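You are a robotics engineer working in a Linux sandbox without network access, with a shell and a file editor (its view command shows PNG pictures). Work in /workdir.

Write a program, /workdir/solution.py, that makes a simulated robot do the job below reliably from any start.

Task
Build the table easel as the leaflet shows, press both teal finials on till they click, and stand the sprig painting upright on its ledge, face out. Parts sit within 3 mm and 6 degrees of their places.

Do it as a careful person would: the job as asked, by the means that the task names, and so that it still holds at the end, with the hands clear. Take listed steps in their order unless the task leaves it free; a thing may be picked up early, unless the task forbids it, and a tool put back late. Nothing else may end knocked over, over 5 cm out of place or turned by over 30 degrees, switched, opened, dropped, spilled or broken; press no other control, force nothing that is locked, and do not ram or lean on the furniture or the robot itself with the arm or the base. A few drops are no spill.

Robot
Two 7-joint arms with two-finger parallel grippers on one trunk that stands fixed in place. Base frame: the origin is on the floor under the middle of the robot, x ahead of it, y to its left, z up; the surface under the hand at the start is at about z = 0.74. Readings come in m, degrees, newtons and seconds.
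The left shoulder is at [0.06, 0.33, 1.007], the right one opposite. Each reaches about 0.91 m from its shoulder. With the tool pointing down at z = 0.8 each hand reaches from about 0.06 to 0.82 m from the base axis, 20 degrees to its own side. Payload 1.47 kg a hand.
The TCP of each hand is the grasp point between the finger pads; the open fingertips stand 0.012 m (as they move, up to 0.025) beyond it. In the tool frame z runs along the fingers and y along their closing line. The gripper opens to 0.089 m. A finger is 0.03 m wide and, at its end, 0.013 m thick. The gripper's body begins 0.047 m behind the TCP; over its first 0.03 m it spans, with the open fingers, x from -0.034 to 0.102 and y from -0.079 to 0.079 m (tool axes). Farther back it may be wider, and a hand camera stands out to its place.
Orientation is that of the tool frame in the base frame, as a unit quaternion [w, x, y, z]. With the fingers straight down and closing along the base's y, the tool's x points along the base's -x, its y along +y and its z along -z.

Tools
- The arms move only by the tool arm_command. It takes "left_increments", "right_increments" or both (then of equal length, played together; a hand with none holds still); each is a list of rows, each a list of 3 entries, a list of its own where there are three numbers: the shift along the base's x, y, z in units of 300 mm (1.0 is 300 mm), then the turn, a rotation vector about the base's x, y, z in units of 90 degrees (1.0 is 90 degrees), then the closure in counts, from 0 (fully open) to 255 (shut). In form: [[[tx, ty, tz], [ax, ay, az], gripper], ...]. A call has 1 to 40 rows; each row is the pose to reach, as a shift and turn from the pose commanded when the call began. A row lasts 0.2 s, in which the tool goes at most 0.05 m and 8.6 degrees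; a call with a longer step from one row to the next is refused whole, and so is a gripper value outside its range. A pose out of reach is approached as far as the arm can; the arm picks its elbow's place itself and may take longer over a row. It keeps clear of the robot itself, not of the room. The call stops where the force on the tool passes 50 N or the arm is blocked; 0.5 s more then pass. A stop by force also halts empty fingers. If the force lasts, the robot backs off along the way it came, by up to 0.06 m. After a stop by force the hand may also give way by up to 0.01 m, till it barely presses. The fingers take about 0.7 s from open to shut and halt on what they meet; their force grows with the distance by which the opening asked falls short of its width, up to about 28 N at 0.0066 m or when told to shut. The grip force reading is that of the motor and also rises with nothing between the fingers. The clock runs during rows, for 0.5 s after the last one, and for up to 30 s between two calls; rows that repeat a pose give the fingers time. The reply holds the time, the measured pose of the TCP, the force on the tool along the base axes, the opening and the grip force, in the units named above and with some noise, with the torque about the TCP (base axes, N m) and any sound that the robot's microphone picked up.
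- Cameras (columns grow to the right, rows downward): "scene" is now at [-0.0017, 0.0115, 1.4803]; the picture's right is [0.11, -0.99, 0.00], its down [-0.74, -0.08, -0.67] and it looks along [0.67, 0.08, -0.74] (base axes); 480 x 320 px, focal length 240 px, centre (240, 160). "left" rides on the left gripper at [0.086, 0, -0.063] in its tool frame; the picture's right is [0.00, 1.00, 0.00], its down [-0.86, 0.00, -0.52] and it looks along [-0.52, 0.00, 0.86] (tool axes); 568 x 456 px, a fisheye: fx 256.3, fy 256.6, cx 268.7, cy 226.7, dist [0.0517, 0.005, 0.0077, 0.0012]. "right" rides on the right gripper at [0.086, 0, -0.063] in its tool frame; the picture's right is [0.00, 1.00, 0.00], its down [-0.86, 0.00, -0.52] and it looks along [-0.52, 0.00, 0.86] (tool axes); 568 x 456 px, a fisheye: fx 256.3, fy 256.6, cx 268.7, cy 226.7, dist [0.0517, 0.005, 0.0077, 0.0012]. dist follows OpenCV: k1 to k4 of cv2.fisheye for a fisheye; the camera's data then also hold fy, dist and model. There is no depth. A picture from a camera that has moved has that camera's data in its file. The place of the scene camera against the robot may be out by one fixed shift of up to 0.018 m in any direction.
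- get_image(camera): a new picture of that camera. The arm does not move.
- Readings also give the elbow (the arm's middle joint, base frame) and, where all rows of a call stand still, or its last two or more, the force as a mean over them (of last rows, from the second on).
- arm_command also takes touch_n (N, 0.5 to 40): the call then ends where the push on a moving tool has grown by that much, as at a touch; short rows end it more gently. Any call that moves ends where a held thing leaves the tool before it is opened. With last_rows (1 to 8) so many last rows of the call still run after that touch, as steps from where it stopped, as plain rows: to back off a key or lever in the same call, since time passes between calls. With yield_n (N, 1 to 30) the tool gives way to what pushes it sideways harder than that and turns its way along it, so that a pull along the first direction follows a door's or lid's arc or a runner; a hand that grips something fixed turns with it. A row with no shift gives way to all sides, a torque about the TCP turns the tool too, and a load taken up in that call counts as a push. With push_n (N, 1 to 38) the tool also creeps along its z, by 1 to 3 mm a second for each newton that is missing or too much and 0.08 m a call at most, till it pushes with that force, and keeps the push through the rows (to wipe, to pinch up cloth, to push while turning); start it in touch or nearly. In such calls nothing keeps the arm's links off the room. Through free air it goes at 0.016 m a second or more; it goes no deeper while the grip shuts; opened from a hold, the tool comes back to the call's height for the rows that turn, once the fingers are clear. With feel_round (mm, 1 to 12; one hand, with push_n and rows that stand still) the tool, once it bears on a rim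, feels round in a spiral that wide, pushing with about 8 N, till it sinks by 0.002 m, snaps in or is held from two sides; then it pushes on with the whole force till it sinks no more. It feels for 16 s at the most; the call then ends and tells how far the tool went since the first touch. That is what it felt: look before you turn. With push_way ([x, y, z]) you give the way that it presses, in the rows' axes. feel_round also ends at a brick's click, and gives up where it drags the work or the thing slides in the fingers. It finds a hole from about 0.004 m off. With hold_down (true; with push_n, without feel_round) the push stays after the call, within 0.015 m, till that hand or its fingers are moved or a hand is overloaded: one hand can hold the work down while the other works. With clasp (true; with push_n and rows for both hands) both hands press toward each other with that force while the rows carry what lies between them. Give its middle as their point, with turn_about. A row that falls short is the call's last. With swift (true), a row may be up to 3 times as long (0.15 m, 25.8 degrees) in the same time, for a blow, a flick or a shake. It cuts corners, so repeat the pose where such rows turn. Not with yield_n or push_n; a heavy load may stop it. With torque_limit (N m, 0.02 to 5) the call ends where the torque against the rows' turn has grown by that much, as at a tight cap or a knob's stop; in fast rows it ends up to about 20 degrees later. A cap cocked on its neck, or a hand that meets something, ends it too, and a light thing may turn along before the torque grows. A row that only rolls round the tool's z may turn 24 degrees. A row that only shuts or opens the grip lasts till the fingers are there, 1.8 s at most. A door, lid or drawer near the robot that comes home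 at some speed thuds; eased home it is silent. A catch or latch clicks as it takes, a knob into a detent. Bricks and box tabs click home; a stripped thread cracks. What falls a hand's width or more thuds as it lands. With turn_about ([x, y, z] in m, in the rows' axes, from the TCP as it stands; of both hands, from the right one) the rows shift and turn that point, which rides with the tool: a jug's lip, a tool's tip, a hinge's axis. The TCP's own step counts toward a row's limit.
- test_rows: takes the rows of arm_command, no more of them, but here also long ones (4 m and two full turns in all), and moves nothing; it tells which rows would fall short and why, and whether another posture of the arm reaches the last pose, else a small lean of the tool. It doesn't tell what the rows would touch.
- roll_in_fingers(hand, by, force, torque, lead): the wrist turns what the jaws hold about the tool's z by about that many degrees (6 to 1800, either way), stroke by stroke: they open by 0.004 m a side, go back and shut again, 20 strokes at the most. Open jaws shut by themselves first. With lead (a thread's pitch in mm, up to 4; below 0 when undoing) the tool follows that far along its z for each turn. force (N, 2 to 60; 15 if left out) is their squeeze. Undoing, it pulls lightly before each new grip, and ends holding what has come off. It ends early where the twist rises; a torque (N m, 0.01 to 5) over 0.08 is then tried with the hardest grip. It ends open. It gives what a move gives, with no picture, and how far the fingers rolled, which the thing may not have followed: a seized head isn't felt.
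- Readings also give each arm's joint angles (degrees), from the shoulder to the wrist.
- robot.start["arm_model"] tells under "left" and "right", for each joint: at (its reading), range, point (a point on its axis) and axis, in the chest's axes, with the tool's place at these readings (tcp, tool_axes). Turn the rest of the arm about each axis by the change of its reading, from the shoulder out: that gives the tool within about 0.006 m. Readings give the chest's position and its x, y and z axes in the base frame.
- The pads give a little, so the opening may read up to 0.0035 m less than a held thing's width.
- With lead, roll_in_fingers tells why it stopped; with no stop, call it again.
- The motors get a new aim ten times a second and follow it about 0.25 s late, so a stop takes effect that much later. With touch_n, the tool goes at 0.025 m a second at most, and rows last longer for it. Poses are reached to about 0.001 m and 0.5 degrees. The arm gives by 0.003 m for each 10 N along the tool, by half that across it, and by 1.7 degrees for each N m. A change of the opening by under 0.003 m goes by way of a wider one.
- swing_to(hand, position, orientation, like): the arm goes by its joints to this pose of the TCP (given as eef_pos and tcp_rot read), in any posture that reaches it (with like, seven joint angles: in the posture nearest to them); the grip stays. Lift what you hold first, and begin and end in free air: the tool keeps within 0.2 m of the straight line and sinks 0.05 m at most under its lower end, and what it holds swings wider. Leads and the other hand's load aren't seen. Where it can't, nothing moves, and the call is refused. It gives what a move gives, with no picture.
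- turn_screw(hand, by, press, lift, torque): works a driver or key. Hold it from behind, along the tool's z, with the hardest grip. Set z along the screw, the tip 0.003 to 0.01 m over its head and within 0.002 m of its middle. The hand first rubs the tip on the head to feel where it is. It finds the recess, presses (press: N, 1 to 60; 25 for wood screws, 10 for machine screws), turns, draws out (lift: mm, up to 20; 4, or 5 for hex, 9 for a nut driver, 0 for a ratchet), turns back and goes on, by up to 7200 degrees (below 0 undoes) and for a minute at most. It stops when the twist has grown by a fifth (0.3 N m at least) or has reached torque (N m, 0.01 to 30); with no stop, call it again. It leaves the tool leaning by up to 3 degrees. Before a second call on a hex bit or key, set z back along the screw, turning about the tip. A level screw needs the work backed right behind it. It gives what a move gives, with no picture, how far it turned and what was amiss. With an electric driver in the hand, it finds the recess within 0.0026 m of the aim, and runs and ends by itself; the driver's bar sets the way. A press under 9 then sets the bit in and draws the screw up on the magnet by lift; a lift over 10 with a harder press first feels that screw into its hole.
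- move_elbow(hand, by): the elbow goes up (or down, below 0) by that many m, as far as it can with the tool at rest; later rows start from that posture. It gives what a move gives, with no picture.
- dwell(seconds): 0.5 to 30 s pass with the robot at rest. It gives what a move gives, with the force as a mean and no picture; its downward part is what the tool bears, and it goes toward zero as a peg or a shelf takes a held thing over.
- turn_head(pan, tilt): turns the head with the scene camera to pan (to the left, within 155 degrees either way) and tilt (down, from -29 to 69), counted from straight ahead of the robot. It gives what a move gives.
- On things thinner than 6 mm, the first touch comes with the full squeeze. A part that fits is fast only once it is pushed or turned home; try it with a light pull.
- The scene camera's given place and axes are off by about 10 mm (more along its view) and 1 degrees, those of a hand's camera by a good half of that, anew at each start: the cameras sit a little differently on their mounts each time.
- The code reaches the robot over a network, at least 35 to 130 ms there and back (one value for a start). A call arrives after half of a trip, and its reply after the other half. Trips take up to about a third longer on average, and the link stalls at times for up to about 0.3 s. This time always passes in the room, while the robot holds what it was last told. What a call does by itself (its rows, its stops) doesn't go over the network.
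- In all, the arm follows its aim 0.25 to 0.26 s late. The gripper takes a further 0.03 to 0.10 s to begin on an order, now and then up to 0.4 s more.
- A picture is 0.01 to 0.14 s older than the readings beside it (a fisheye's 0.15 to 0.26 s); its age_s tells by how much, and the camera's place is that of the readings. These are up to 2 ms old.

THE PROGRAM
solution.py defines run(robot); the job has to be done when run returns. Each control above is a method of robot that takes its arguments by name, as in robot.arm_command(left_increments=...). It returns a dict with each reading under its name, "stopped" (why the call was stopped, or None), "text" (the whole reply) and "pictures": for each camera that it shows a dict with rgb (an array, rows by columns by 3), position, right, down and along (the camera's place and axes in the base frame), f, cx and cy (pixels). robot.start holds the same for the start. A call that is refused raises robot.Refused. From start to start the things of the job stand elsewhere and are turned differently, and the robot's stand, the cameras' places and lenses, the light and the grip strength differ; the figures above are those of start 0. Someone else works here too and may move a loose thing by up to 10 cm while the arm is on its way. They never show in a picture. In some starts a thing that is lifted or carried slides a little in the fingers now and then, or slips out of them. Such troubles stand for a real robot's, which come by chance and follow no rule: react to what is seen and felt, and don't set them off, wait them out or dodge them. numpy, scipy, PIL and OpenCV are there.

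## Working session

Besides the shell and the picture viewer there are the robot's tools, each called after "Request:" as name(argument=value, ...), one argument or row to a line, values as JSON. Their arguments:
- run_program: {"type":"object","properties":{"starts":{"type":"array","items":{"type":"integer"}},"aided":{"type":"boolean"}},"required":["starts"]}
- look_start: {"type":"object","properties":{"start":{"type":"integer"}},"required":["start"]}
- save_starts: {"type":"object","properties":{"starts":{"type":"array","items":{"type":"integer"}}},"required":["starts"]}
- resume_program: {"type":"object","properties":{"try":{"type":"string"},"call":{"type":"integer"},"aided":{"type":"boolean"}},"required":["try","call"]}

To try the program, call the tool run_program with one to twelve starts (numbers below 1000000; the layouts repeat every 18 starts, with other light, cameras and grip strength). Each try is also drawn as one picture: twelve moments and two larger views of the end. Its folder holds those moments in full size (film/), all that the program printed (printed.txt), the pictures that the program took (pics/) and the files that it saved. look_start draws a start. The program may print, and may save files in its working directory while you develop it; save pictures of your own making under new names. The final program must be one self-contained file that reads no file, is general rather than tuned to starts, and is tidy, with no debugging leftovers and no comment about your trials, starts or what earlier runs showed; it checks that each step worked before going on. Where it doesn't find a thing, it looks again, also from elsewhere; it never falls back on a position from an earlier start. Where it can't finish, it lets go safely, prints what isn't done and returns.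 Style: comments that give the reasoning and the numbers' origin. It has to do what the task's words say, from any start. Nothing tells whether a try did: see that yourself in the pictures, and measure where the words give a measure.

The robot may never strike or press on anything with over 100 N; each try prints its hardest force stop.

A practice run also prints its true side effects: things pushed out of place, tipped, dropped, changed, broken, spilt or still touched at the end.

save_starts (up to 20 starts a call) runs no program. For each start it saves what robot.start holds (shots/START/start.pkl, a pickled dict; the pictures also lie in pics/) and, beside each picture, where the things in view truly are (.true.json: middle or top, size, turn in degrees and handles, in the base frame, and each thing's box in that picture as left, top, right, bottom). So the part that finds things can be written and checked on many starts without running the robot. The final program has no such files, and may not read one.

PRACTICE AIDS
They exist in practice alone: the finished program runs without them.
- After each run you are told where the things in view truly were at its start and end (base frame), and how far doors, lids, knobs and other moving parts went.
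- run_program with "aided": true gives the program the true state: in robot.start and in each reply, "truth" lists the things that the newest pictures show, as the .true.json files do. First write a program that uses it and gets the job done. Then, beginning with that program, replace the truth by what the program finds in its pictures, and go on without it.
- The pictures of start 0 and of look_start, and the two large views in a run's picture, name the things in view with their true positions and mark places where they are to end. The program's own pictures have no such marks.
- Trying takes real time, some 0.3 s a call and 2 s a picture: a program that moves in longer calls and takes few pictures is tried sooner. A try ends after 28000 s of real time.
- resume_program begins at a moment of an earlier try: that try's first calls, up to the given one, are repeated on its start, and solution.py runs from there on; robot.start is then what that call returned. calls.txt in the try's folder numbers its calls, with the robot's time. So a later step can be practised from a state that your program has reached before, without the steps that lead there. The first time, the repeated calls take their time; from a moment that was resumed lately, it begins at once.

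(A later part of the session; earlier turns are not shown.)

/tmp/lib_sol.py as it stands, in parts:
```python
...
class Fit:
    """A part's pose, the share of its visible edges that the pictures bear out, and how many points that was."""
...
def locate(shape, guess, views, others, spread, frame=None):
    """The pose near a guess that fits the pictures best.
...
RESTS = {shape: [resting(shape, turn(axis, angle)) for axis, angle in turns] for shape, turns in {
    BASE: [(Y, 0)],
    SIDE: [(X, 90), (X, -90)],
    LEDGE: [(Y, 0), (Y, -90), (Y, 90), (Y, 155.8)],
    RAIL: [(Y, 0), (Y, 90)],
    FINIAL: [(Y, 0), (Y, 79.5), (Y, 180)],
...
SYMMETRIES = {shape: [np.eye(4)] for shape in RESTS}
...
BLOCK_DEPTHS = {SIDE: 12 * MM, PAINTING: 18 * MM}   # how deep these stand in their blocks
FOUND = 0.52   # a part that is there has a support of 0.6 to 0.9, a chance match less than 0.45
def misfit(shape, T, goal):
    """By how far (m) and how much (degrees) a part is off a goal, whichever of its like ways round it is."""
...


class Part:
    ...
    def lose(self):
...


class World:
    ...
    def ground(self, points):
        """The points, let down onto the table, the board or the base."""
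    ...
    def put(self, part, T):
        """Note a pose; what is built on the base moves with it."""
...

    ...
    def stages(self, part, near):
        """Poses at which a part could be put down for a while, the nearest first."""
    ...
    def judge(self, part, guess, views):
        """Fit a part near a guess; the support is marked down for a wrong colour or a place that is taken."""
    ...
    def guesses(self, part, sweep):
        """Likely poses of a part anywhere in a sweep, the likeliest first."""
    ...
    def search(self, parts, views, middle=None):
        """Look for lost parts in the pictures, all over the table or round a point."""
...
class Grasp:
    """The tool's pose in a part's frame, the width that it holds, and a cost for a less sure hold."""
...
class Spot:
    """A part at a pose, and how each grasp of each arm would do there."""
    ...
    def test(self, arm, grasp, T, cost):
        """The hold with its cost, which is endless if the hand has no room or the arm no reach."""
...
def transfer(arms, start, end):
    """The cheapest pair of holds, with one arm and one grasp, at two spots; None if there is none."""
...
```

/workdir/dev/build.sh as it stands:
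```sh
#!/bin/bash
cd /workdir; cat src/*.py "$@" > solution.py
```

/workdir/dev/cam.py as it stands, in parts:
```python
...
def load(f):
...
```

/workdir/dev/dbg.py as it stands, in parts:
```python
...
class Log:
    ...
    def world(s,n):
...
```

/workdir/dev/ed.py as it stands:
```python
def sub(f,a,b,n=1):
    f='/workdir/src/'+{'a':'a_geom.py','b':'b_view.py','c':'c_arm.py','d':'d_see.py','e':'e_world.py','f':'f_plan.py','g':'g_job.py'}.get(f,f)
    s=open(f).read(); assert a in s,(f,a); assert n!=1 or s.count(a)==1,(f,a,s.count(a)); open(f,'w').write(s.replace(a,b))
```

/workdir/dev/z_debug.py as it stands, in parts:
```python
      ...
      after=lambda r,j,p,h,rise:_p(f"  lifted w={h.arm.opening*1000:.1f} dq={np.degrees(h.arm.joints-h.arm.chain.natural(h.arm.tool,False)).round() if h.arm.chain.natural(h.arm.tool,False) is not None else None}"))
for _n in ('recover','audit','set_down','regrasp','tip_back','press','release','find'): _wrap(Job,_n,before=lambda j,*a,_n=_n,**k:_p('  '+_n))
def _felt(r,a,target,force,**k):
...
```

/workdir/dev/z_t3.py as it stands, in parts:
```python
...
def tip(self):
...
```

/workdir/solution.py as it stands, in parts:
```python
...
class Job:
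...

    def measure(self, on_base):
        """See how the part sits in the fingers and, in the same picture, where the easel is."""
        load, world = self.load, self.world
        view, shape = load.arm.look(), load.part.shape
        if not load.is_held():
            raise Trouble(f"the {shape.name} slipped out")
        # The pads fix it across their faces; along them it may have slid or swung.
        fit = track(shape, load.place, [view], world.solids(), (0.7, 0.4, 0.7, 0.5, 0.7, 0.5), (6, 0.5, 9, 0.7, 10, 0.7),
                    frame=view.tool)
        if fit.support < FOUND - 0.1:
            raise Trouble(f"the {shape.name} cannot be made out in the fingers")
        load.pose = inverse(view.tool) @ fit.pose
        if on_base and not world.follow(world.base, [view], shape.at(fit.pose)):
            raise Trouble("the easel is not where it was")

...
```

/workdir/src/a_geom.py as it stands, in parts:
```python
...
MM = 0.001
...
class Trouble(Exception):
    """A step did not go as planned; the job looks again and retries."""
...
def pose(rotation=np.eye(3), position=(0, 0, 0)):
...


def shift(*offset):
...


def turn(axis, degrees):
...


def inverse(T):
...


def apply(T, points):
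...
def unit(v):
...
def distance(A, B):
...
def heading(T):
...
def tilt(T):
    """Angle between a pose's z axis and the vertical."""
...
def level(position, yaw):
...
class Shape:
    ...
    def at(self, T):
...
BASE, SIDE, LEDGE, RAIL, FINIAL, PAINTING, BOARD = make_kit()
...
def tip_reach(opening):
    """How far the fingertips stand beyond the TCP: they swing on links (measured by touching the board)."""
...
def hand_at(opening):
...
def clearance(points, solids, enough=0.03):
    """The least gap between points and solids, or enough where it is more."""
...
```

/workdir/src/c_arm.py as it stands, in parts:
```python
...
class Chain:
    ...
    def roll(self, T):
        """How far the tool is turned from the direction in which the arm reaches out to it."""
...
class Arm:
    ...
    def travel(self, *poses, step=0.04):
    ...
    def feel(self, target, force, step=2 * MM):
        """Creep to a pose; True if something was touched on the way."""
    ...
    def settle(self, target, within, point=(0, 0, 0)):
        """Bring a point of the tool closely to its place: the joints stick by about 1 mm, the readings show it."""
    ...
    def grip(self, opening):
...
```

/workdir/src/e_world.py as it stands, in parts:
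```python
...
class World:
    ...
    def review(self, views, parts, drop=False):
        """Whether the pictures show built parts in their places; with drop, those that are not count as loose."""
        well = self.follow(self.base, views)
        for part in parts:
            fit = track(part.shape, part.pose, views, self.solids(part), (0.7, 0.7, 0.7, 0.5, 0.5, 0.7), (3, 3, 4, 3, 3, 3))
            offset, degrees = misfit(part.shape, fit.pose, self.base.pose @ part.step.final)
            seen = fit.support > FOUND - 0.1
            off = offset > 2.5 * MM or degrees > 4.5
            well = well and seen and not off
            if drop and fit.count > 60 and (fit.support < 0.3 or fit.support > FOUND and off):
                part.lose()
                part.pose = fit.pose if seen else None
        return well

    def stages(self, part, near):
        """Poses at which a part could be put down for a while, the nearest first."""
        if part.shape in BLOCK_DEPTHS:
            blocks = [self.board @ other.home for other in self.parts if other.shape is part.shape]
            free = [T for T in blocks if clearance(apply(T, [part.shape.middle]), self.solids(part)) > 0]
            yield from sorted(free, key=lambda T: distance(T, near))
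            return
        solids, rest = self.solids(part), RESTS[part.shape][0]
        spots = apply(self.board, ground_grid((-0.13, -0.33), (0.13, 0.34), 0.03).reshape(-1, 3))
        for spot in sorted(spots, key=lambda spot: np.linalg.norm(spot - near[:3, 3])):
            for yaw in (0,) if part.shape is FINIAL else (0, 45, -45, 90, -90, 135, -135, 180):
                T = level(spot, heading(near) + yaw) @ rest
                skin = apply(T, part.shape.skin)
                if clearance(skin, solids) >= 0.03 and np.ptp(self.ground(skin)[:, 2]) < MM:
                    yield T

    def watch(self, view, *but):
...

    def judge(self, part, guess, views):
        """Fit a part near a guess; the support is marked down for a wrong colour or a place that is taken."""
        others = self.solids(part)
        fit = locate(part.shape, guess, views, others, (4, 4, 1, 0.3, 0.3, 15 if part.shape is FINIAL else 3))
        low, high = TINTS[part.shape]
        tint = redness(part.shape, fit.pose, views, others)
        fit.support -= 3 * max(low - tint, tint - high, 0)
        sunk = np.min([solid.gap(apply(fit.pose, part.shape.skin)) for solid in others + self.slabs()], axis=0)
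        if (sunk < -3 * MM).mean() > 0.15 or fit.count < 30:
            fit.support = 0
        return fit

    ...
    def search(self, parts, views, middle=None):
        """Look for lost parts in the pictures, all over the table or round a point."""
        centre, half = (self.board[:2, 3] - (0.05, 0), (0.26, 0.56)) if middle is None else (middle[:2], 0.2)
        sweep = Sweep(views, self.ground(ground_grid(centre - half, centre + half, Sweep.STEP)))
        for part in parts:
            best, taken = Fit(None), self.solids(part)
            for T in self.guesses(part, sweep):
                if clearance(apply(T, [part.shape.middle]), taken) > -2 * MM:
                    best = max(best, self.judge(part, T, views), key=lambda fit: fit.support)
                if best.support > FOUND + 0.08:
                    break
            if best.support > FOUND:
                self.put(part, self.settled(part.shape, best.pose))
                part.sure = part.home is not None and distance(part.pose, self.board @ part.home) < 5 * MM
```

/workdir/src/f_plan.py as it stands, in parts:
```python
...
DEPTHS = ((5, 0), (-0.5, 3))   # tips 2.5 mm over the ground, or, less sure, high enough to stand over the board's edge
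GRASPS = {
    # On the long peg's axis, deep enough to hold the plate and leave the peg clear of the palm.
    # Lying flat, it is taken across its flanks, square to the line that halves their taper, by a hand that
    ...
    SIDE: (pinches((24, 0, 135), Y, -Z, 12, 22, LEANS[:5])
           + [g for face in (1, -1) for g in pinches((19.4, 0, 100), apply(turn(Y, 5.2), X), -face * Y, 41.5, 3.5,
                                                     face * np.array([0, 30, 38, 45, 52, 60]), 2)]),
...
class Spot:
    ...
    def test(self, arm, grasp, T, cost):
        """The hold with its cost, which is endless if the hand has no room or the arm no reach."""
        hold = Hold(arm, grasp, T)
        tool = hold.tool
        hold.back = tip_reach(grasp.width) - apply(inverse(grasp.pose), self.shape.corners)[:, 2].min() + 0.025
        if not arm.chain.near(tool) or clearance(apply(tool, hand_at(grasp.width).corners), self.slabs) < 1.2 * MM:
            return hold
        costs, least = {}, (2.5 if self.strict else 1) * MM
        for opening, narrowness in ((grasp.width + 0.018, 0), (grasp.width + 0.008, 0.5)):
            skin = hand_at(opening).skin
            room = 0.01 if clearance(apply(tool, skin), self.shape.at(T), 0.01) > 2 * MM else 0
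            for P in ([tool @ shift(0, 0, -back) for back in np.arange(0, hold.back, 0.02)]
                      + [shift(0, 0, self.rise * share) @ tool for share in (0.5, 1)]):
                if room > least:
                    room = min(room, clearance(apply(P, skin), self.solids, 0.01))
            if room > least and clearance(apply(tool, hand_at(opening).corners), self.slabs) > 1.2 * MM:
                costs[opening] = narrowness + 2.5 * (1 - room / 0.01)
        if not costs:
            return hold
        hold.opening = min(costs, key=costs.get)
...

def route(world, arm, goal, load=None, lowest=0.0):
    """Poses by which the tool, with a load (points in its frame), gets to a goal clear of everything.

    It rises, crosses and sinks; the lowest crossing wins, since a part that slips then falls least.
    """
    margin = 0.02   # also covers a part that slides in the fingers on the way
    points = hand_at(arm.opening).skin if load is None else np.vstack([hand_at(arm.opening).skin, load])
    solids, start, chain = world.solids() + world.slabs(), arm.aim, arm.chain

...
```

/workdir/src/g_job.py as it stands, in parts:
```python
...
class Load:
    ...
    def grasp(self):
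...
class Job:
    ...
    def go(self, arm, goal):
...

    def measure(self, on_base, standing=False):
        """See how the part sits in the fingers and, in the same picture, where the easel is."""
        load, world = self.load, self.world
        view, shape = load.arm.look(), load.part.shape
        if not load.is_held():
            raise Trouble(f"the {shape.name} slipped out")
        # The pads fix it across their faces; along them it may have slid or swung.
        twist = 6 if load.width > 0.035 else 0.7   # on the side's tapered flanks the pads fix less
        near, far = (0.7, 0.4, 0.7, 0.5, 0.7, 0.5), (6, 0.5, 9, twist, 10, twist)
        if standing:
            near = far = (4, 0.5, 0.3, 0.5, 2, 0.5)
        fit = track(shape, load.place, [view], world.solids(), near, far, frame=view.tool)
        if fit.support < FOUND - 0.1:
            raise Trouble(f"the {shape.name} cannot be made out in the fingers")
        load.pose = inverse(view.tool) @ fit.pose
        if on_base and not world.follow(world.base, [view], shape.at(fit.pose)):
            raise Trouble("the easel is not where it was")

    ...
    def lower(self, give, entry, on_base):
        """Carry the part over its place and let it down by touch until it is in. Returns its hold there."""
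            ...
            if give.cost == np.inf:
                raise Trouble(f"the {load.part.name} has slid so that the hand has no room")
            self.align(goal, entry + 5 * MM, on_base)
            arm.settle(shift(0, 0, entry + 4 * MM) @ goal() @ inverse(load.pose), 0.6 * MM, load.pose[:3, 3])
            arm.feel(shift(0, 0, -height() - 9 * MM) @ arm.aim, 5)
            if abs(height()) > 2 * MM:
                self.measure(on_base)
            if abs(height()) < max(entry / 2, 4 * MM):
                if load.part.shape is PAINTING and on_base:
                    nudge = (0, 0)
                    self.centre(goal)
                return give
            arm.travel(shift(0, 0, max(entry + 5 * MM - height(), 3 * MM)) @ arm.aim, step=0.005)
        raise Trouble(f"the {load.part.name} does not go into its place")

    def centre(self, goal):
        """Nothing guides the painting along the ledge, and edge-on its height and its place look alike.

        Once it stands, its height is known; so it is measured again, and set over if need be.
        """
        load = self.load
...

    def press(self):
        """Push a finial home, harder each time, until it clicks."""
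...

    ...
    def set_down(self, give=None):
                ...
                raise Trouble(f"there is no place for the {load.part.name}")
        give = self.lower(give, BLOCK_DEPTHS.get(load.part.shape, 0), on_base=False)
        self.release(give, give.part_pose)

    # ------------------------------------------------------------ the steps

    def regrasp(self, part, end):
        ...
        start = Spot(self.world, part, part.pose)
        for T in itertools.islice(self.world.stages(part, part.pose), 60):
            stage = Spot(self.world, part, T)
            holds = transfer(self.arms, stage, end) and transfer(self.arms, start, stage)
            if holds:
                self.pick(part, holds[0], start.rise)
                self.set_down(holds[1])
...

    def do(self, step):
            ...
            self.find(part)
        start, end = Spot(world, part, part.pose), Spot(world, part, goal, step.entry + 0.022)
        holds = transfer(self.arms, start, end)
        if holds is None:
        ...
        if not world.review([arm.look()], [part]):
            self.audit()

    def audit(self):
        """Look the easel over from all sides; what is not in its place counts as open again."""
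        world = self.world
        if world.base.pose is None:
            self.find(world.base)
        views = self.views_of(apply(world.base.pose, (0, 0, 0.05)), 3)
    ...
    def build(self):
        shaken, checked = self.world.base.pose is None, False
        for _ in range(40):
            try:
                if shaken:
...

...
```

```bash
cd /workdir/dev; python - <<'E'
from ed import sub
s=open('/workdir/src/g_job.py').read()
i=s.index('    def centre(self, goal):'); j=s.index('    def press(self):')
open('/workdir/src/g_job.py','w').write(s[:i]+s[j:])
sub('g','''                if load.part.shape is PAINTING and on_base:
                    nudge = (0, 0)
                    self.centre(goal)
''','')
sub('g','''    def measure(self, on_base, standing=False):''','''    def measure(self, on_base):''')
sub('g','''        if standing:
            near = far = (4, 0.5, 0.3, 0.5, 2, 0.5)
''','''        if shape is PAINTING:   # edge-on, a swing can hardly be told from a slide; it hangs plumb, so take the slide
            far = (0.7, 0.5, 9, 0.7, 0.7, 0.7)
''')
sub('f',"-face * Y, 41.5, 3.5,","-face * Y, 44, 3.5,")
sub('f','''def route(world''','''def shove(arms, spot, point, way, length, leans=(0, 15, 30)):
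    """The best hold with which shut fingers push a part by length along a level way, from a point on its face."""
    holds = []
    for lean, half, arm in itertools.product(leans, (0, 180), arms):
        axis = np.cross(Z, way)
        tool = turn(axis, -lean) @ pose(np.transpose([np.cross(axis, -Z), axis, -Z]))
        corner = np.sign(tool[:3, 0] @ way) * 15 * MM   # the fingertips' leading edge
        tool = shift(point) @ tool @ shift(-corner, 0, -tip_reach(0)) @ turn(Z, half)
        start, end = (spot.test(arm, Grasp(inverse(spot.pose) @ shift(way * ahead) @ tool, 0, 0), spot.pose, lean / 60)
                      for ahead in (-SHOVE_GAP, length))
        start.cost += end.cost + (arm.chain.roll(tool) / 2.6) ** 4
        holds.append(start)
    best = min(holds, key=lambda hold: hold.cost)
    return best if best.cost < np.inf else None


def route(world''')
sub('f','''        for opening, narrowness in ((grasp.width + 0.018, 0), (grasp.width + 0.008, 0.5)):
            skin = hand_at(opening).skin
            room = 0.01 if clearance(apply(tool, skin), self.shape.at(T), 0.01) > 2 * MM else 0
''','''        for opening, narrowness in ((grasp.width + 0.018, 0), (grasp.width + 0.008, 0.5)) if grasp.width else ((0, 0),):
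            skin = hand_at(opening).skin
            room = 0.01 if not opening or clearance(apply(tool, skin), self.shape.at(T), 0.01) > 2 * MM else 0
''')
sub('f',"GRASPS = {\n","SHOVE_GAP = 6 * MM   # fingers that are to push a part come down this far beside it\nGRASPS = {\n")
sub('g','''    # ------------------------------------------------------------ the steps
''','''    def push(self, part, point, way, length, leans):
        """Push a part along with shut fingers."""
        hold = shove(self.arms, Spot(self.world, part, part.pose), point, way, length, leans)
        if hold is None:
            raise Trouble(f"there is no room to push the {part.name}")
        arm, back = hold.arm, shift(0, 0, -hold.back)
        self.go(arm, hold.tool @ back)
        arm.grip(0)
        if not arm.feel(hold.tool, 4, step=5 * MM):
            arm.settle(hold.tool, 0.6 * MM)
            arm.feel(shift(way * (SHOVE_GAP + length)) @ arm.aim, 4)
        clear = shift(-way * 4 * MM) @ arm.aim
        arm.travel(clear, clear @ back, step=0.01)

    def topple(self, part):
        """Tip a bar that lies on its flank or its back a quarter turn toward upright."""
        corners, up = apply(part.pose, part.shape.corners), part.pose[:3, 2]
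        way = unit(np.cross(part.pose[:3, 1], Z))
        way *= -1 if way @ up > 0 else 1
        top = corners[corners[:, 2] > corners[:, 2].max() - 7 * MM]
        point = apply(part.pose, part.shape.middle)
        point += way * ((top - point) @ way).min() + Z * (top[:, 2].max() - 5 * MM - point[2])
        self.push(part, point, way, 0.02, (0, 15))
        part.lose()

    def centre(self, part):
        """Nothing guides the painting along the ledge: ease it to the middle, by its edge and low, lest it tip."""
        offset = apply(part.seat, PAINTING.middle)[1]
        way = -np.sign(offset) * self.world.base.pose[:3, 1]
        self.push(part, apply(part.pose, (0, np.sign(offset) * 51 * MM, 35 * MM)), way, abs(offset), (20, 30, 40))
        part.seat = part.step.final
        self.world.put(self.world.base, self.world.base.pose)

    # ------------------------------------------------------------ the steps
''')
sub('g','''        for T in itertools.islice(self.world.stages(part, part.pose), 60):
            stage = Spot(self.world, part, T)
            holds = transfer(self.arms, stage, end) and transfer(self.arms, start, stage)
            if holds:
''','''        stages = [Spot(self.world, part, T) for T in itertools.islice(self.world.stages(part, part.pose), 60)]
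        ends = [end] + [stage for stage in stages if part.shape is SIDE and tilt(stage.pose) < 5]
        for stage in stages:
            holds = transfer(self.arms, start, stage)
            if holds and any(transfer(self.arms, stage, end) for end in ends if end is not stage):
''')
sub('g','''        give = self.lower(give, BLOCK_DEPTHS.get(load.part.shape, 0), on_base=False)
''','''        give = self.lower(give, BLOCK_DEPTHS.get(load.part.shape, 0) * (tilt(give.part_pose) < 5), on_base=False)
''')
sub('g','''        start, end = Spot(world, part, part.pose), Spot(world, part, goal, step.entry + 0.022)
''','''        if part.shape in (LEDGE, RAIL) and min(tilt(part.pose @ S) for S in SYMMETRIES[part.shape]) > 60:
            return self.topple(part)
        start, end = Spot(world, part, part.pose), Spot(world, part, goal, step.entry + 0.022)
''')
sub('g','''                    self.audit()
                    checked = True
                else:
''','''                    self.audit()
                    checked = True
                elif abs(apply(painting.seat, PAINTING.middle)[1]) > 1.8 * MM:
                    checked = False
                    self.centre(painting)
                else:
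''')
sub('g','''        shaken, checked = self.world.base.pose is None, False
''','''        shaken, checked = self.world.base.pose is None, False
        painting = next(part for part in self.world.parts if part.shape is PAINTING)
''')
sub('e','''            offset, degrees = misfit(part.shape, fit.pose, self.base.pose @ part.step.final)
            seen = fit.support > FOUND - 0.1
''','''            seen, seat = fit.support > FOUND - 0.1, part.step.final
            if part.shape is PAINTING and seen:   # it may stand anywhere along the ledge for now
                seat = shift(0, np.clip(apply(inverse(self.base.pose) @ fit.pose, PAINTING.middle)[1], -0.02, 0.02), 0) @ seat
                part.seat, part.pose = seat, self.base.pose @ seat
            offset, degrees = misfit(part.shape, fit.pose, self.base.pose @ seat)
''')
sub('e','''            yield from sorted(free, key=lambda T: distance(T, near))
            return
        solids, rest = self.solids(part), RESTS[part.shape][0]
''','''            yield from sorted(free, key=lambda T: distance(T, near))
        solids, rests = self.solids(part), RESTS[part.shape][:2 if part.shape in (SIDE, FINIAL) else 1]
''')
sub('e','''        for spot in sorted(spots, key=lambda spot: np.linalg.norm(spot - near[:3, 3])):
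            for yaw in (0,) if part.shape is FINIAL else (0, 45, -45, 90, -90, 135, -135, 180):
                T = level(spot, heading(near) + yaw) @ rest
                skin = apply(T, part.shape.skin)
                if clearance(skin, solids) >= 0.03 and np.ptp(self.ground(skin)[:, 2]) < MM:
                    yield T
''','''        offered = []
        for spot in sorted(spots, key=lambda spot: np.linalg.norm(spot - apply(near, part.shape.middle))):
            for rest, yaw in itertools.product(rests, range(0, 360, 45)):
                T = level(spot, yaw) @ rest
                skin = apply(T, part.shape.skin)
                if (clearance(skin, solids) >= 0.03 and np.ptp(self.ground(skin)[:, 2]) < MM
                        and all(np.any(np.array(misfit(part.shape, T, old)) > (0.08, 20)) for old in offered)):
                    offered.append(T)
                    yield T
''')
sub('e','''    def judge(self, part, guess, views):''','''    def judge(self, part, guess, views, propped=False):''')
sub('e',"""        fit = locate(part.shape, guess, views, others, (4, 4, 1, 0.3, 0.3, 15 if part.shape is FINIAL else 3))
""","""        spread = (7, 7, 8, 12, 12, 6) if propped else (4, 4, 1, 0.3, 0.3, 15 if part.shape is FINIAL else 3)
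        fit = locate(part.shape, guess, views, others, spread)
""")
sub('e','''            best, taken = Fit(None), self.solids(part)
            for T in self.guesses(part, sweep):
                if clearance(apply(T, [part.shape.middle]), taken) > -2 * MM:
                    best = max(best, self.judge(part, T, views), key=lambda fit: fit.support)
                if best.support > FOUND + 0.08:
                    break
''','''            fits, taken = [Fit(None)], self.solids(part)
            for T in self.guesses(part, sweep):
                if clearance(apply(T, [part.shape.middle]), taken) > -2 * MM:
                    fits.append(self.judge(part, T, views))
                if fits[-1].support > FOUND + 0.08:
                    break
            else:   # it may lie aslant, with one end on something
                fits += [self.judge(part, shift(0, 0, 6 * MM) @ fit.pose, views, propped=True)
                         for fit in sorted(fits[1:], key=lambda fit: -fit.support)[:4]]
            best = max(fits, key=lambda fit: fit.support)
''')
sub('../dev/z_debug.py',"'release','find')","'release','find','topple','centre')")
E
cat > summ.py <<'E'
import sys,glob,re
for d in sorted(glob.glob(f'/workdir/runs/{sys.argv[1]}_start*')):
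    L=open(d+'/printed.txt').read().splitlines(); print('==',d.split('/')[-1])
    step=''
    for l in L:
        if 'STEP' in l: step=l.split('STEP')[1]
        m=re.search(r'in hand s=(\S+) n=\d+ d=\[(.*?)\] r=\[(.*?)\]',l)
        slid=m and (max(abs(float(x)) for x in m.group(2).split())>2.5 or float(m.group(1))<0.55)
        e=re.search(r'track .* err \[(.*?)\]',l); bad=e and max(abs(float(x)) for x in e.group(1).split())>2.2 and 'finial' not in l
        if slid or bad or re.search(r'Trying|Stopped|Not done|is built|end, clock|FORCE|LOST|Error|Interrupt|thud$|topple|centre|regrasp|set_down',l) and 'feel' not in l: print('  ',step,'|',re.sub(r'\s+',' ',l)[:150])
E
cd ..; dev/build.sh dev/z_debug.py; python -c "import solution"
```

```text
(no output)
```

Request:
run_program(
  starts=[1,2,3,4],
  aided=true,
)

```text
start 1: the program ran to its end; ended at 497 s after 193 calls; force stops 3, the hardest at 70 N; side effects: te side0 is still touched; te knob0 is still touched; te rail is still touched; picture: runs/023_start1/film.png
truly, at the start (base frame, m): easel side middle [0.531, 0.29, 0.841], turned -90.0 degrees; easel side middle [0.532, -0.09, 0.841], turned -90.0 degrees; easel ledge middle [0.68, 0.302, 0.756], turned 34.0 degrees; easel top rail middle [0.7, 0.168, 0.752], turned -94.0 degrees; sprig painting middle [0.667, -0.18, 0.801], turned -90.0 degrees; teal finial middle [0.471, 0.228, 0.757], turned 158.0 degrees; teal finial middle [0.724, -0.005, 0.757], turned -130.0 degrees; easel base middle [0.532, 0.1, 0.755], turned -90.0 degrees; blue project board middle [0.592, 0.1, 0.754], turned -90.0 degrees
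truly, at the end (base frame, m): easel side middle [0.629, 0.133, 0.843], turned -66.0 degrees; easel side middle [0.691, 0.046, 0.752], turned -174.0 degrees; easel ledge middle [0.603, 0.071, 0.801], turned -68.0 degrees; easel top rail middle [0.689, 0.119, 0.906], turned -74.0 degrees; sprig painting middle [0.667, -0.18, 0.801], turned -90.0 degrees; teal finial middle [0.671, 0.169, 0.93], turned 165.0 degrees; teal finial middle [0.724, -0.005, 0.757], turned -130.0 degrees; blue project board middle [0.592, 0.1, 0.754], turned -90.0 degrees; table easel leaflet middle [0.862, 0.1, 0.873], turned -90.0 degrees; easel base middle [0.529, 0.099, 0.755], turned -90.0 degrees; red t-shirt middle [0.562, -0.65, 0.742]
188 p56]     track finial in hand s=0.64 n=37 d=[-4.   0.  -7.1] r=[ -0.  -15.7  -0. ] err [ -3.3   9.7 -12.6] yaw 33.4
[588s c188 p56]   set_down
Trying again: there is no place for the finial.
[705s c188 p56]   recover
[745s c189 p57]     track finial in hand s=0.65 n=37 d=[ 0. -0.  0.] r=[ 0.  -0.1  0. ] err [ -3.3   9.7 -11.6] yaw 33.4
[745s c189 p57]   set_down
Trying again: there is no place for the finial.
[870s c189 p57]   recover
[919s c190 p58]     track finial in hand s=0.63 n=39 d=[-0.  0. -0.] r=[-0.  -0.1 -0. ] err [ -3.3   9.7 -11.6] yaw 33.4
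[919s c190 p58]   set_down
Trying again: there is no place for the finial.
[1051s c190 p58]   recover
[1110s c191 p59]     track finial in hand s=0.63 n=37 d=[ 0.1 -0.1  0.1] r=[ 0. -0.  0.] err [ -3.2   9.7 -11.7] yaw 33.4
[1110s c191 p59]   set_down
Trying again: there is no place for the finial.
[1253s c191 p59]   recover
[1311s c192 p60]     track finial in hand s=0.66 n=37 d=[-0.  -0.1  0. ] r=[ 0. -0.  0.] err [ -3.2   9.7 -11.7] yaw 33.4
[1311s c192 p60]   set_down
Trying again: there is no place for the finial.
[1444s c192 p60]   recover
[1504s c193 p61]     track finial in hand s=0.64 n=36 d=[ 0.1 -0.1  0. ] r=[ 0. -0.  0.] err [ -3.    9.7 -11.7] yaw 33.3
[1504s c193 p61]   set_down
Trying again: there is no place for the finial.
[1612s c193 p61]   recover
Traceback (most recent call last):
  File "solution.py", line 1874, in run
    try: _run(_R(robot))
         ~~~~^^^^^^^^^^^
  File "solution.py", line 1789, in run
    job.build()
    ~~~~~~~~~^^
  File "solution.py", line 1764, in build
    self.recover()
    ~~~~~~~~~~~~^^
  File "solution.py", line 1820, in g
    r=f(*a,**k)
  File "solution.py", line 1750, in recover
    self.measure(on_base=False)
    ~~~~~~~~~~~~^^^^^^^^^^^^^^^
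  File "solution.py", line 1561, in measure
    view, shape = load.arm.look(), load.part.shape
                  ~~~~~~~~~~~~~^^
  File "solution.py", line 1810, in look
    v=_look(self); _D['truth']=self.readings.get('truth'); _D['n']+=1; v.n=_D['n']
  File "solution.py", line 632, in look
    picture = self.note(self.robot.get_image(camera=self.name))["pictures"][self.name]
                        ~~~~~~~~~~~~~~~~~~~~^^^^^^^^^^^^^^^^^^
  File "solution.py", line 1858, in g
    if _t.time()-_D['t0']>_D.get('cap',1500): raise KeyboardInterrupt('dev time cap')
                                              ^^^^^^^^^^^^^^^^^^^^^^^^^^^^^^^^^^^^^^^
KeyboardInterrupt: dev time cap

[1612s c194 p61] end, clock 346.3

start 2: the program ran to its end; ended at 88 s after 36 calls; force stops 0; side effects: none; picture: runs/023_start2/film.png
truly, at the start (base frame, m): easel side middle [0.482, 0.34, 0.841], turned -90.0 degrees; easel side middle [0.482, -0.04, 0.841], turned -90.0 degrees; easel ledge middle [0.568, 0.464, 0.756], turned 46.0 degrees; easel top rail middle [0.62, -0.012, 0.752], turned 171.0 degrees; sprig painting middle [0.617, -0.13, 0.801], turned -90.0 degrees; teal finial middle [0.553, 0.277, 0.757], turned 41.0 degrees; teal finial middle [0.545, -0.136, 0.757], turned 40.0 degrees; easel base middle [0.482, 0.15, 0.755], turned -90.0 degrees; blue project board middle [0.542, 0.15, 0.754], turned -90.0 degrees
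truly, at the end (base frame, m): easel side middle [0.482, 0.34, 0.841], turned -90.0 degrees; easel side middle [0.482, -0.04, 0.841], turned -90.0 degrees; easel ledge middle [0.568, 0.464, 0.756], turned 46.0 degrees; easel top rail middle [0.62, -0.012, 0.752], turned 171.0 degrees; sprig painting middle [0.617, -0.13, 0.801], turned -90.0 degrees; teal finial middle [0.553, 0.277, 0.757], turned 41.0 degrees; teal finial middle [0.545, -0.136, 0.757], turned 40.0 degrees; easel base middle [0.482, 0.15, 0.755], turned -90.0 degrees; blue project board middle [0.542, 0.15, 0.754], turned -90.0 degrees
[86s c21 p7] calibrated 0.93
[156s c36 p14] calibrated 0.89
Traceback (most recent call last):
  File "solution.py", line 1874, in run
    try: _run(_R(robot))
         ~~~~^^^^^^^^^^^
  File "solution.py", line 1788, in run
    job.survey()
    ~~~~~~~~~~^^
  File "solution.py", line 1477, in survey
    self.world.search(self.world.parts, views)
    ~~~~~~~~~~~~~~~~~^^^^^^^^^^^^^^^^^^^^^^^^^
  File "solution.py", line 1820, in g
    r=f(*a,**k)
  File "solution.py", line 1158, in search
    fits += [self.judge(part, shift(0, 0, 6 * MM) @ fit.pose, views, propped=True)
             ~~~~~~~~~~^^^^^^^^^^^^^^^^^^^^^^^^^^^^^^^^^^^^^^^^^^^^^^^^^^^^^^^^^^^
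  File "solution.py", line 1821, in g
    if after: after(r,*a,**k)
              ~~~~~^^^^^^^^^^
TypeError: <lambda>() got an unexpected keyword argument 'propped'

[168s c36 p14] end, clock 87.4

start 3: the program ran to its end; ended at 445 s after 197 calls; force stops 0; side effects: none; picture: runs/023_start3/film.png
truly, at the start (base frame, m): easel side middle [0.531, 0.14, 0.841], turned -90.0 degrees; easel side middle [0.532, -0.24, 0.841], turned -90.0 degrees; easel ledge middle [0.537, 0.32, 0.756], turned 30.0 degrees; easel top rail middle [0.731, 0.261, 0.752], turned -86.0 degrees; sprig painting middle [0.667, -0.33, 0.801], turned -90.0 degrees; teal finial middle [0.519, 0.062, 0.757], turned 120.0 degrees; teal finial middle [0.744, -0.318, 0.757], turned 93.0 degrees; easel base middle [0.532, -0.05, 0.755], turned -90.0 degrees; blue project board middle [0.592, -0.05, 0.754], turned -90.0 degrees
truly, at the end (base frame, m): easel side middle [0.532, -0.008, 0.843], turned -90.0 degrees; easel side middle [0.532, -0.092, 0.843], turned -90.0 degrees; easel ledge middle [0.5, -0.049, 0.796], turned -89.0 degrees; easel top rail middle [0.557, -0.049, 0.92], turned -90.0 degrees; sprig painting middle [0.518, -0.05, 0.848], turned -90.0 degrees; teal finial middle [0.556, -0.008, 0.938], turned 134.0 degrees; teal finial middle [0.557, -0.092, 0.938], turned 71.0 degrees
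1.1 -1.5] yaw 19.5
[559s c168 p51] STEP painting
[560s c168 p51]   pick painting right at [ 666.8 -330.   859.2] lean 0 roll -90 grasp [  0.    0.  109.2] open 30 cost 0.1
[567s c171 p52]     track painting s=0.74 n=90 d=[ 0.7 -0.2 -0.1] r=[ 0.   0.  -0.2] 
[570s c173 p52]     feel 6N -> False short by [-0.   0.6 -0.4] F=[-0.5 -0.4  0.6] heard: snap
[573s c174 p53]     track painting s=0.77 n=106 d=[-0.6  0.6 -0. ] r=[ 0.   0.  -0.4] 
[579s c177 p53]   lifted w=12.1 dq=[-17.   2.  21.  -0. -12.   1.   8.]
[589s c179 p54]     track painting in hand s=0.79 n=62 d=[0.1 0.4 0. ] r=[ 0.   0.2 -0.3] err [0.3 0.  0.4] yaw 0.7
[589s c179 p54]     track base s=0.66 n=662 d=[ 0.4 -0.6  0.2] r=[-0.2  0.   0. ] 
[594s c181 p55]     track painting in hand s=0.81 n=64 d=[-0.4 -0.1  0.2] r=[ 0.1 -0.2 -0.1] err [-0.1  0.1 -0.2] yaw 0.8
[594s c181 p55]     track base s=0.68 n=628 d=[ 0.3 -0.2 -0. ] r=[-0.1 -0.  -0.1] 
[598s c182 p55]     feel 5N -> True short by [ 0.2  1.3 13.5] F=[-0.9  0.2  0.6] 
[601s c183 p56]     track painting in hand s=0.83 n=64 d=[-0.3  0.3  0.4] r=[-0.2 -0.1  0.3] err [ 0.5 -1.  -0.1] yaw 0.6
[601s c183 p56]     track base s=0.68 n=610 d=[ 0.1 -0.4  0.6] r=[-0.1  0.1 -0.2] 
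[601s c183 p56]   tip_back
[610s c186 p56]     feel 5N -> False short by [0.3 0.7 0.6] F=[-0.9  0.3  0.4] 
[613s c187 p56]   release
[617s c189 p57]     track base s=0.65 n=730 d=[-0.5  0.   0.2] r=[-0.  -0.1 -0.1] 
[618s c189 p57]     track painting s=0.77 n=113 d=[-0.5  0.6  2. ] r=[ 0.2 -0.8  0.4] err [-0.7 -0.   2.4] yaw 0.4
[618s c189 p57]   audit
[644s c196 p60]     track base s=0.68 n=2622 d=[0.  1.  0.2] r=[ 0.  -0.1  0.1] 
[644s c196 p60]     track side s=0.76 n=97 d=[-0.2 -0.1  0.1] r=[ 0.1  0.1 -0.4] err [0.3 0.2 0.3] yaw -0.2
[645s c196 p60]     track side s=0.81 n=164 d=[-0.1  0.3 -0. ] r=[-0.1  0.1 -0.2] err [0.6 0.6 0.4] yaw -0.1
[645s c196 p60]     track painting s=0.79 n=324 d=[-0.6 -0.6 -0. ] r=[ 0.1 -0.6  0. ] err [-0.9  0.2  0.6] yaw 0.1
[645s c196 p60]     track rail s=0.75 n=404 d=[ 0.2  0.5 -0.3] r=[ 0.2  0.  -0.1] err [ 0.1  0.1 -0.1] yaw 0.1
[646s c196 p60]     track ledge s=0.77 n=410 d=[-0.3  0.5 -0.2] r=[0.  0.1 0.5] err [ 0.1 -0.4  0.8] yaw -0.4
[646s c196 p60]     track finial s=0.68 n=181 d=[-0.2  0.2  0.3] r=[ 0. -0. -0.] err [-0.1  0.8  0.2] yaw 19.1
[646s c196 p60]     track finial s=0.71 n=166 d=[-0.2  0.1  0.4] r=[ 0.   0.1 -0. ] err [ 0.6  0.8 -0. ] yaw -43.9
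The easel is built and the painting stands on it.
[651s c197 p60] end, clock 445.1

start 4: the program ran to its end; ended at 297 s after 129 calls; force stops 0; side effects: te side1 is still touched; picture: runs/023_start4/film.png
truly, at the start (base frame, m): easel side middle [0.431, 0.14, 0.841], turned -90.0 degrees; easel side middle [0.432, -0.24, 0.841], turned -90.0 degrees; easel ledge middle [0.312, 0.273, 0.75], turned 89.0 degrees; easel top rail middle [0.628, 0.192, 0.752], turned 97.0 degrees; sprig painting middle [0.567, -0.33, 0.801], turned -90.0 degrees; teal finial middle [0.497, 0.212, 0.757], turned -106.0 degrees; teal finial middle [0.352, -0.385, 0.757], turned 23.0 degrees; easel base middle [0.432, -0.05, 0.755], turned -90.0 degrees; blue project board middle [0.492, -0.05, 0.754], turned -90.0 degrees
truly, at the end (base frame, m): easel side middle [0.435, -0.02, 0.77], turned -51.0 degrees; easel side middle [0.317, -0.505, 1.067], turned -120.0 degrees; easel ledge middle [0.312, 0.273, 0.75], turned 89.0 degrees; easel top rail middle [0.628, 0.192, 0.752], turned 97.0 degrees; sprig painting middle [0.567, -0.33, 0.801], turned -90.0 degrees; teal finial middle [0.497, 0.212, 0.757], turned -106.0 degrees; teal finial middle [0.352, -0.385, 0.757], turned 23.0 degrees
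54]   set_down
Trying again: there is no place for the side.
[485s c117 p54]   recover
[490s c118 p55]     track side in hand s=0.70 n=90 d=[-0. -0.  0.] r=[ 0. -0.  0.] err [-0.3  0.9  0.4] yaw -1.4
[490s c118 p55]   set_down
Trying again: there is no place for the side.
[491s c118 p55]   recover
[495s c119 p56]     track side in hand s=0.70 n=90 d=[ 0. -0.  0.] r=[0. 0. 0.] err [-0.2  0.9  0.4] yaw -1.4
[495s c119 p56]   set_down
Trying again: there is no place for the side.
[497s c119 p56]   recover
[502s c120 p57]     track side in hand s=0.70 n=90 d=[-0. -0. -0.] r=[ 0. -0.  0.] err [-0.3  0.9  0.4] yaw -1.4
[502s c120 p57]   set_down
Trying again: there is no place for the side.
[503s c120 p57]   recover
[508s c121 p58]     track side in hand s=0.69 n=90 d=[ 0. -0.  0.] r=[ 0. -0.  0.] err [-0.3  0.9  0.4] yaw -1.5
[508s c121 p58]   set_down
Trying again: there is no place for the side.
[509s c121 p58]   recover
[514s c122 p59]     track side in hand s=0.71 n=89 d=[ 0. -0. -0.] r=[-0. -0.  0.] err [-0.3  0.9  0.4] yaw -1.5
[514s c122 p59]   set_down
Trying again: there is no place for the side.
[515s c122 p59]   recover
[519s c123 p60]     track side in hand s=0.70 n=89 d=[ 0. -0.  0.] r=[0. 0. 0.] err [-0.3  1.   0.3] yaw -1.5
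[519s c123 p60]   set_down
Trying again: there is no place for the side.
[521s c123 p60]   recover
[525s c124 p61]     track side in hand s=0.71 n=89 d=[-0. -0. -0.] r=[ 0. -0.  0.] err [-0.3  1.   0.4] yaw -1.5
[525s c124 p61]   set_down
Trying again: there is no place for the side.
[526s c124 p61]   recover
[531s c125 p62]     track side in hand s=0.71 n=89 d=[ 0. -0.  0.] r=[-0.  0.  0.] err [-0.3  1.   0.4] yaw -1.5
[531s c125 p62]   set_down
Trying again: there is no place for the side.
[533s c125 p62]   recover
[538s c126 p63]     track side in hand s=0.71 n=89 d=[ 0. -0.  0.] r=[0. 0. 0.] err [-0.3  1.   0.4] yaw -1.5
[538s c126 p63]   set_down
Trying again: there is no place for the side.
[539s c126 p63]   recover
[544s c127 p64]     track side in hand s=0.70 n=89 d=[ 0. -0. -0.] r=[ 0. -0.  0.] err [-0.3  1.   0.4] yaw -1.6
[544s c127 p64]   set_down
Trying again: there is no place for the side.
[545s c127 p64]   recover
[551s c128 p65]     track side in hand s=0.71 n=89 d=[ 0. -0.  0.] r=[-0. -0.  0.] err [-0.2  1.   0.4] yaw -1.6
[551s c128 p65]   set_down
Trying again: there is no place for the side.
Not done: left side, right side, ledge, rail, left finial, right finial, painting.
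[561s c129 p65] end, clock 297.1
```

```bash
cd /workdir; python dev/summ.py 023
```

```text
== 023_start1
    left finial | Trying again: the easel is not where it was.
    left finial | [553s c182 p53] set_down
    left finial | Trying again: the left arm stopped: stopped in row 14 (left hand): the force on the tool passed its limit at 70 N (the readings are from after the sto
    left finial | [565s c184 p54] track finial in hand s=0.59 n=44 d=[-11.2 -0.1 0.5] r=[ -0. -22.6 0. ] err [-14.5 0. -6.9] yaw 33.7
    left finial | [565s c184 p54] set_down
    left finial | Trying again: the left arm stopped: stopped in row 17 (left hand): the force on the tool passed its limit at 67 N (the readings are from after the sto
    left finial | [579s c186 p55] track finial in hand s=0.63 n=43 d=[ 0.1 0. -3. ] r=[-0.1 -2.3 -0. ] err [ 1.9 9.5 -11.2] yaw 33.2
    left finial | [579s c186 p55] set_down
    left finial | Trying again: the left arm stopped: stopped in row 8 (left hand): the force on the tool passed its limit at 60 N (the readings are from after the stop
    left finial | [588s c188 p56] track finial in hand s=0.64 n=37 d=[-4. 0. -7.1] r=[ -0. -15.7 -0. ] err [ -3.3 9.7 -12.6] yaw 33.4
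    left finial | [588s c188 p56] set_down
    left finial | Trying again: there is no place for the finial.
    left finial | [745s c189 p57] set_down
    left finial | Trying again: there is no place for the finial.
    left finial | [919s c190 p58] set_down
    left finial | Trying again: there is no place for the finial.
    left finial | [1110s c191 p59] set_down
    left finial | Trying again: there is no place for the finial.
    left finial | [1311s c192 p60] set_down
    left finial | Trying again: there is no place for the finial.
    left finial | [1504s c193 p61] set_down
    left finial | Trying again: there is no place for the finial.
    left finial |  if _t.time()-_D['t0']>_D.get('cap',1500): raise KeyboardInterrupt('dev time cap')
    left finial | KeyboardInterrupt: dev time cap
    left finial | [1612s c194 p61] end, clock 346.3
== 023_start2
    | TypeError: <lambda>() got an unexpected keyword argument 'propped'
    | [168s c36 p14] end, clock 87.4
== 023_start3
    right finial | Trying again: the finial is gone.
    painting | [618s c189 p57] track painting s=0.77 n=113 d=[-0.5 0.6 2. ] r=[ 0.2 -0.8 0.4] err [-0.7 -0. 2.4] yaw 0.4
    painting | The easel is built and the painting stands on it.
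    painting | [651s c197 p60] end, clock 445.1
== 023_start4
    left side | Trying again: the left arm stopped: stopped in row 9 (left hand): the held thing left the tool; the commanded pose is now the measured one.
    left side | [280s c67 p22] FORCE [-1.7 -2.4 11.9]
    left side | [283s c68 p22] FORCE [-1.7 -2.4 11.9]
    left side | [286s c69 p23] FORCE [-1.1 -1.1 20.1]
    left side | [287s c70 p23] FORCE [ 0.7 -1.3 25.4]
    left side | [289s c71 p23] FORCE [ 2.7 -0.1 27.1]
    left side | [290s c72 p23] FORCE [ 2.5 -0.3 24.8]
    left side | [295s c74 p24] track side in hand s=0.63 n=93 d=[ 1.3 -0.3 -2.8] r=[ 0.3 -1.7 0. ] err [ 0.2 -0.4 -11.8] yaw 0.2
    left side | [301s c77 p25] track side in hand s=0.60 n=91 d=[-1.8 -0.2 -0.7] r=[ 0.2 -1.3 0. ] err [ -0.3 0.6 -11.6] yaw 0.2
    left side | [309s c82 p26] track side in hand s=0.56 n=93 d=[-0.1 0.1 -0.2] r=[-0.1 -0.2 0. ] err [ -0.4 0.1 -10.8] yaw 0.2
    left side | [314s c85 p27] track side in hand s=0.54 n=93 d=[ 0.1 -0.1 -0. ] r=[0.2 0. 0. ] err [ -0.2 -0.3 -11. ] yaw 0.2
    left side | [324s c90 p28] track side in hand s=0.68 n=89 d=[ 1.3 0.1 -11.7] r=[-0.1 2.8 0.1] err [-0.4 -0.6 0.1] yaw -0.8
    left side | Trying again: the side has slid so that the hand has no room.
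    left side | [329s c92 p29] set_down
    left side | Trying again: there is no place for the side.
    left side | [336s c93 p30] set_down
    left side | Trying again: there is no place for the side.
    left side | [342s c94 p31] set_down
    left side | Trying again: there is no place for the side.
    left side | [349s c95 p32] set_down
    left side | Trying again: there is no place for the side.
    left side | [356s c96 p33] set_down
    left side | Trying again: there is no place for the side.
    left side | [362s c97 p34] set_down
    left side | Trying again: there is no place for the side.
    left side | [369s c98 p35] set_down
    left side | Trying again: there is no place for the side.
    left side | [375s c99 p36] set_down
    left side | Trying again: there is no place for the side.
    left side | [382s c100 p37] set_down
    left side | Trying again: there is no place for the side.
    left side | [389s c101 p38] set_down
    left side | Trying again: there is no place for the side.
    left side | [396s c102 p39] set_down
    left side | Trying again: there is no place for the side.
    left side | [401s c103 p40] set_down
    left side | Trying again: there is no place for the side.
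    left side | [407s c104 p41] set_down
    left side | Trying again: there is no place for the side.
    left side | [413s c105 p42] set_down
    left side | Trying again: there is no place for the side.
    left side | [418s c106 p43] set_down
    left side | Trying again: there is no place for the side.
    left side | [425s c107 p44] set_down
    left side | Trying again: there is no place for the side.
    left side | [430s c108 p45] set_down
    left side | Trying again: there is no place for the side.
    left side | [436s c109 p46] set_down
    left side | Trying again: there is no place for the side.
    left side | [442s c110 p47] set_down
    left side | Trying again: there is no place for the side.
    left side | [448s c111 p48] set_down
    left side | Trying again: there is no place for the side.
    left side | [454s c112 p49] set_down
    left side | Trying again: there is no place for the side.
    left side | [461s c113 p50] set_down
    left side | Trying again: there is no place for the side.
    left side | [466s c114 p51] set_down
    left side | Trying again: there is no place for the side.
    left side | [472s c115 p52] set_down
    left side | Trying again: there is no place for the side.
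    left side | [478s c116 p53] set_down
    left side | Trying again: there is no place for the side.
    left side | [483s c117 p54] set_down
    left side | Trying again: there is no place for the side.
    left side | [490s c118 p55] set_down
    left side | Trying again: there is no place for the side.
    left side | [495s c119 p56] set_down
    left side | Trying again: there is no place for the side.
    left side | [502s c120 p57] set_down
    left side | Trying again: there is no place for the side.
    left side | [508s c121 p58] set_down
    left side | Trying again: there is no place for the side.
    left side | [514s c122 p59] set_down
    left side | Trying again: there is no place for the side.
    left side | [519s c123 p60] set_down
    left side | Trying again: there is no place for the side.
    left side | [525s c124 p61] set_down
    left side | Trying again: there is no place for the side.
    left side | [531s c125 p62] set_down
    left side | Trying again: there is no place for the side.
    left side | [538s c126 p63] set_down
    left side | Trying again: there is no place for the side.
    left side | [544s c127 p64] set_down
    left side | Trying again: there is no place for the side.
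    left side | [551s c128 p65] set_down
    left side | Trying again: there is no place for the side.
    left side | Not done: left side, right side, ledge, rail, left finial, right finial, painting.
    left side | [561s c129 p65] end, clock 297.1
```

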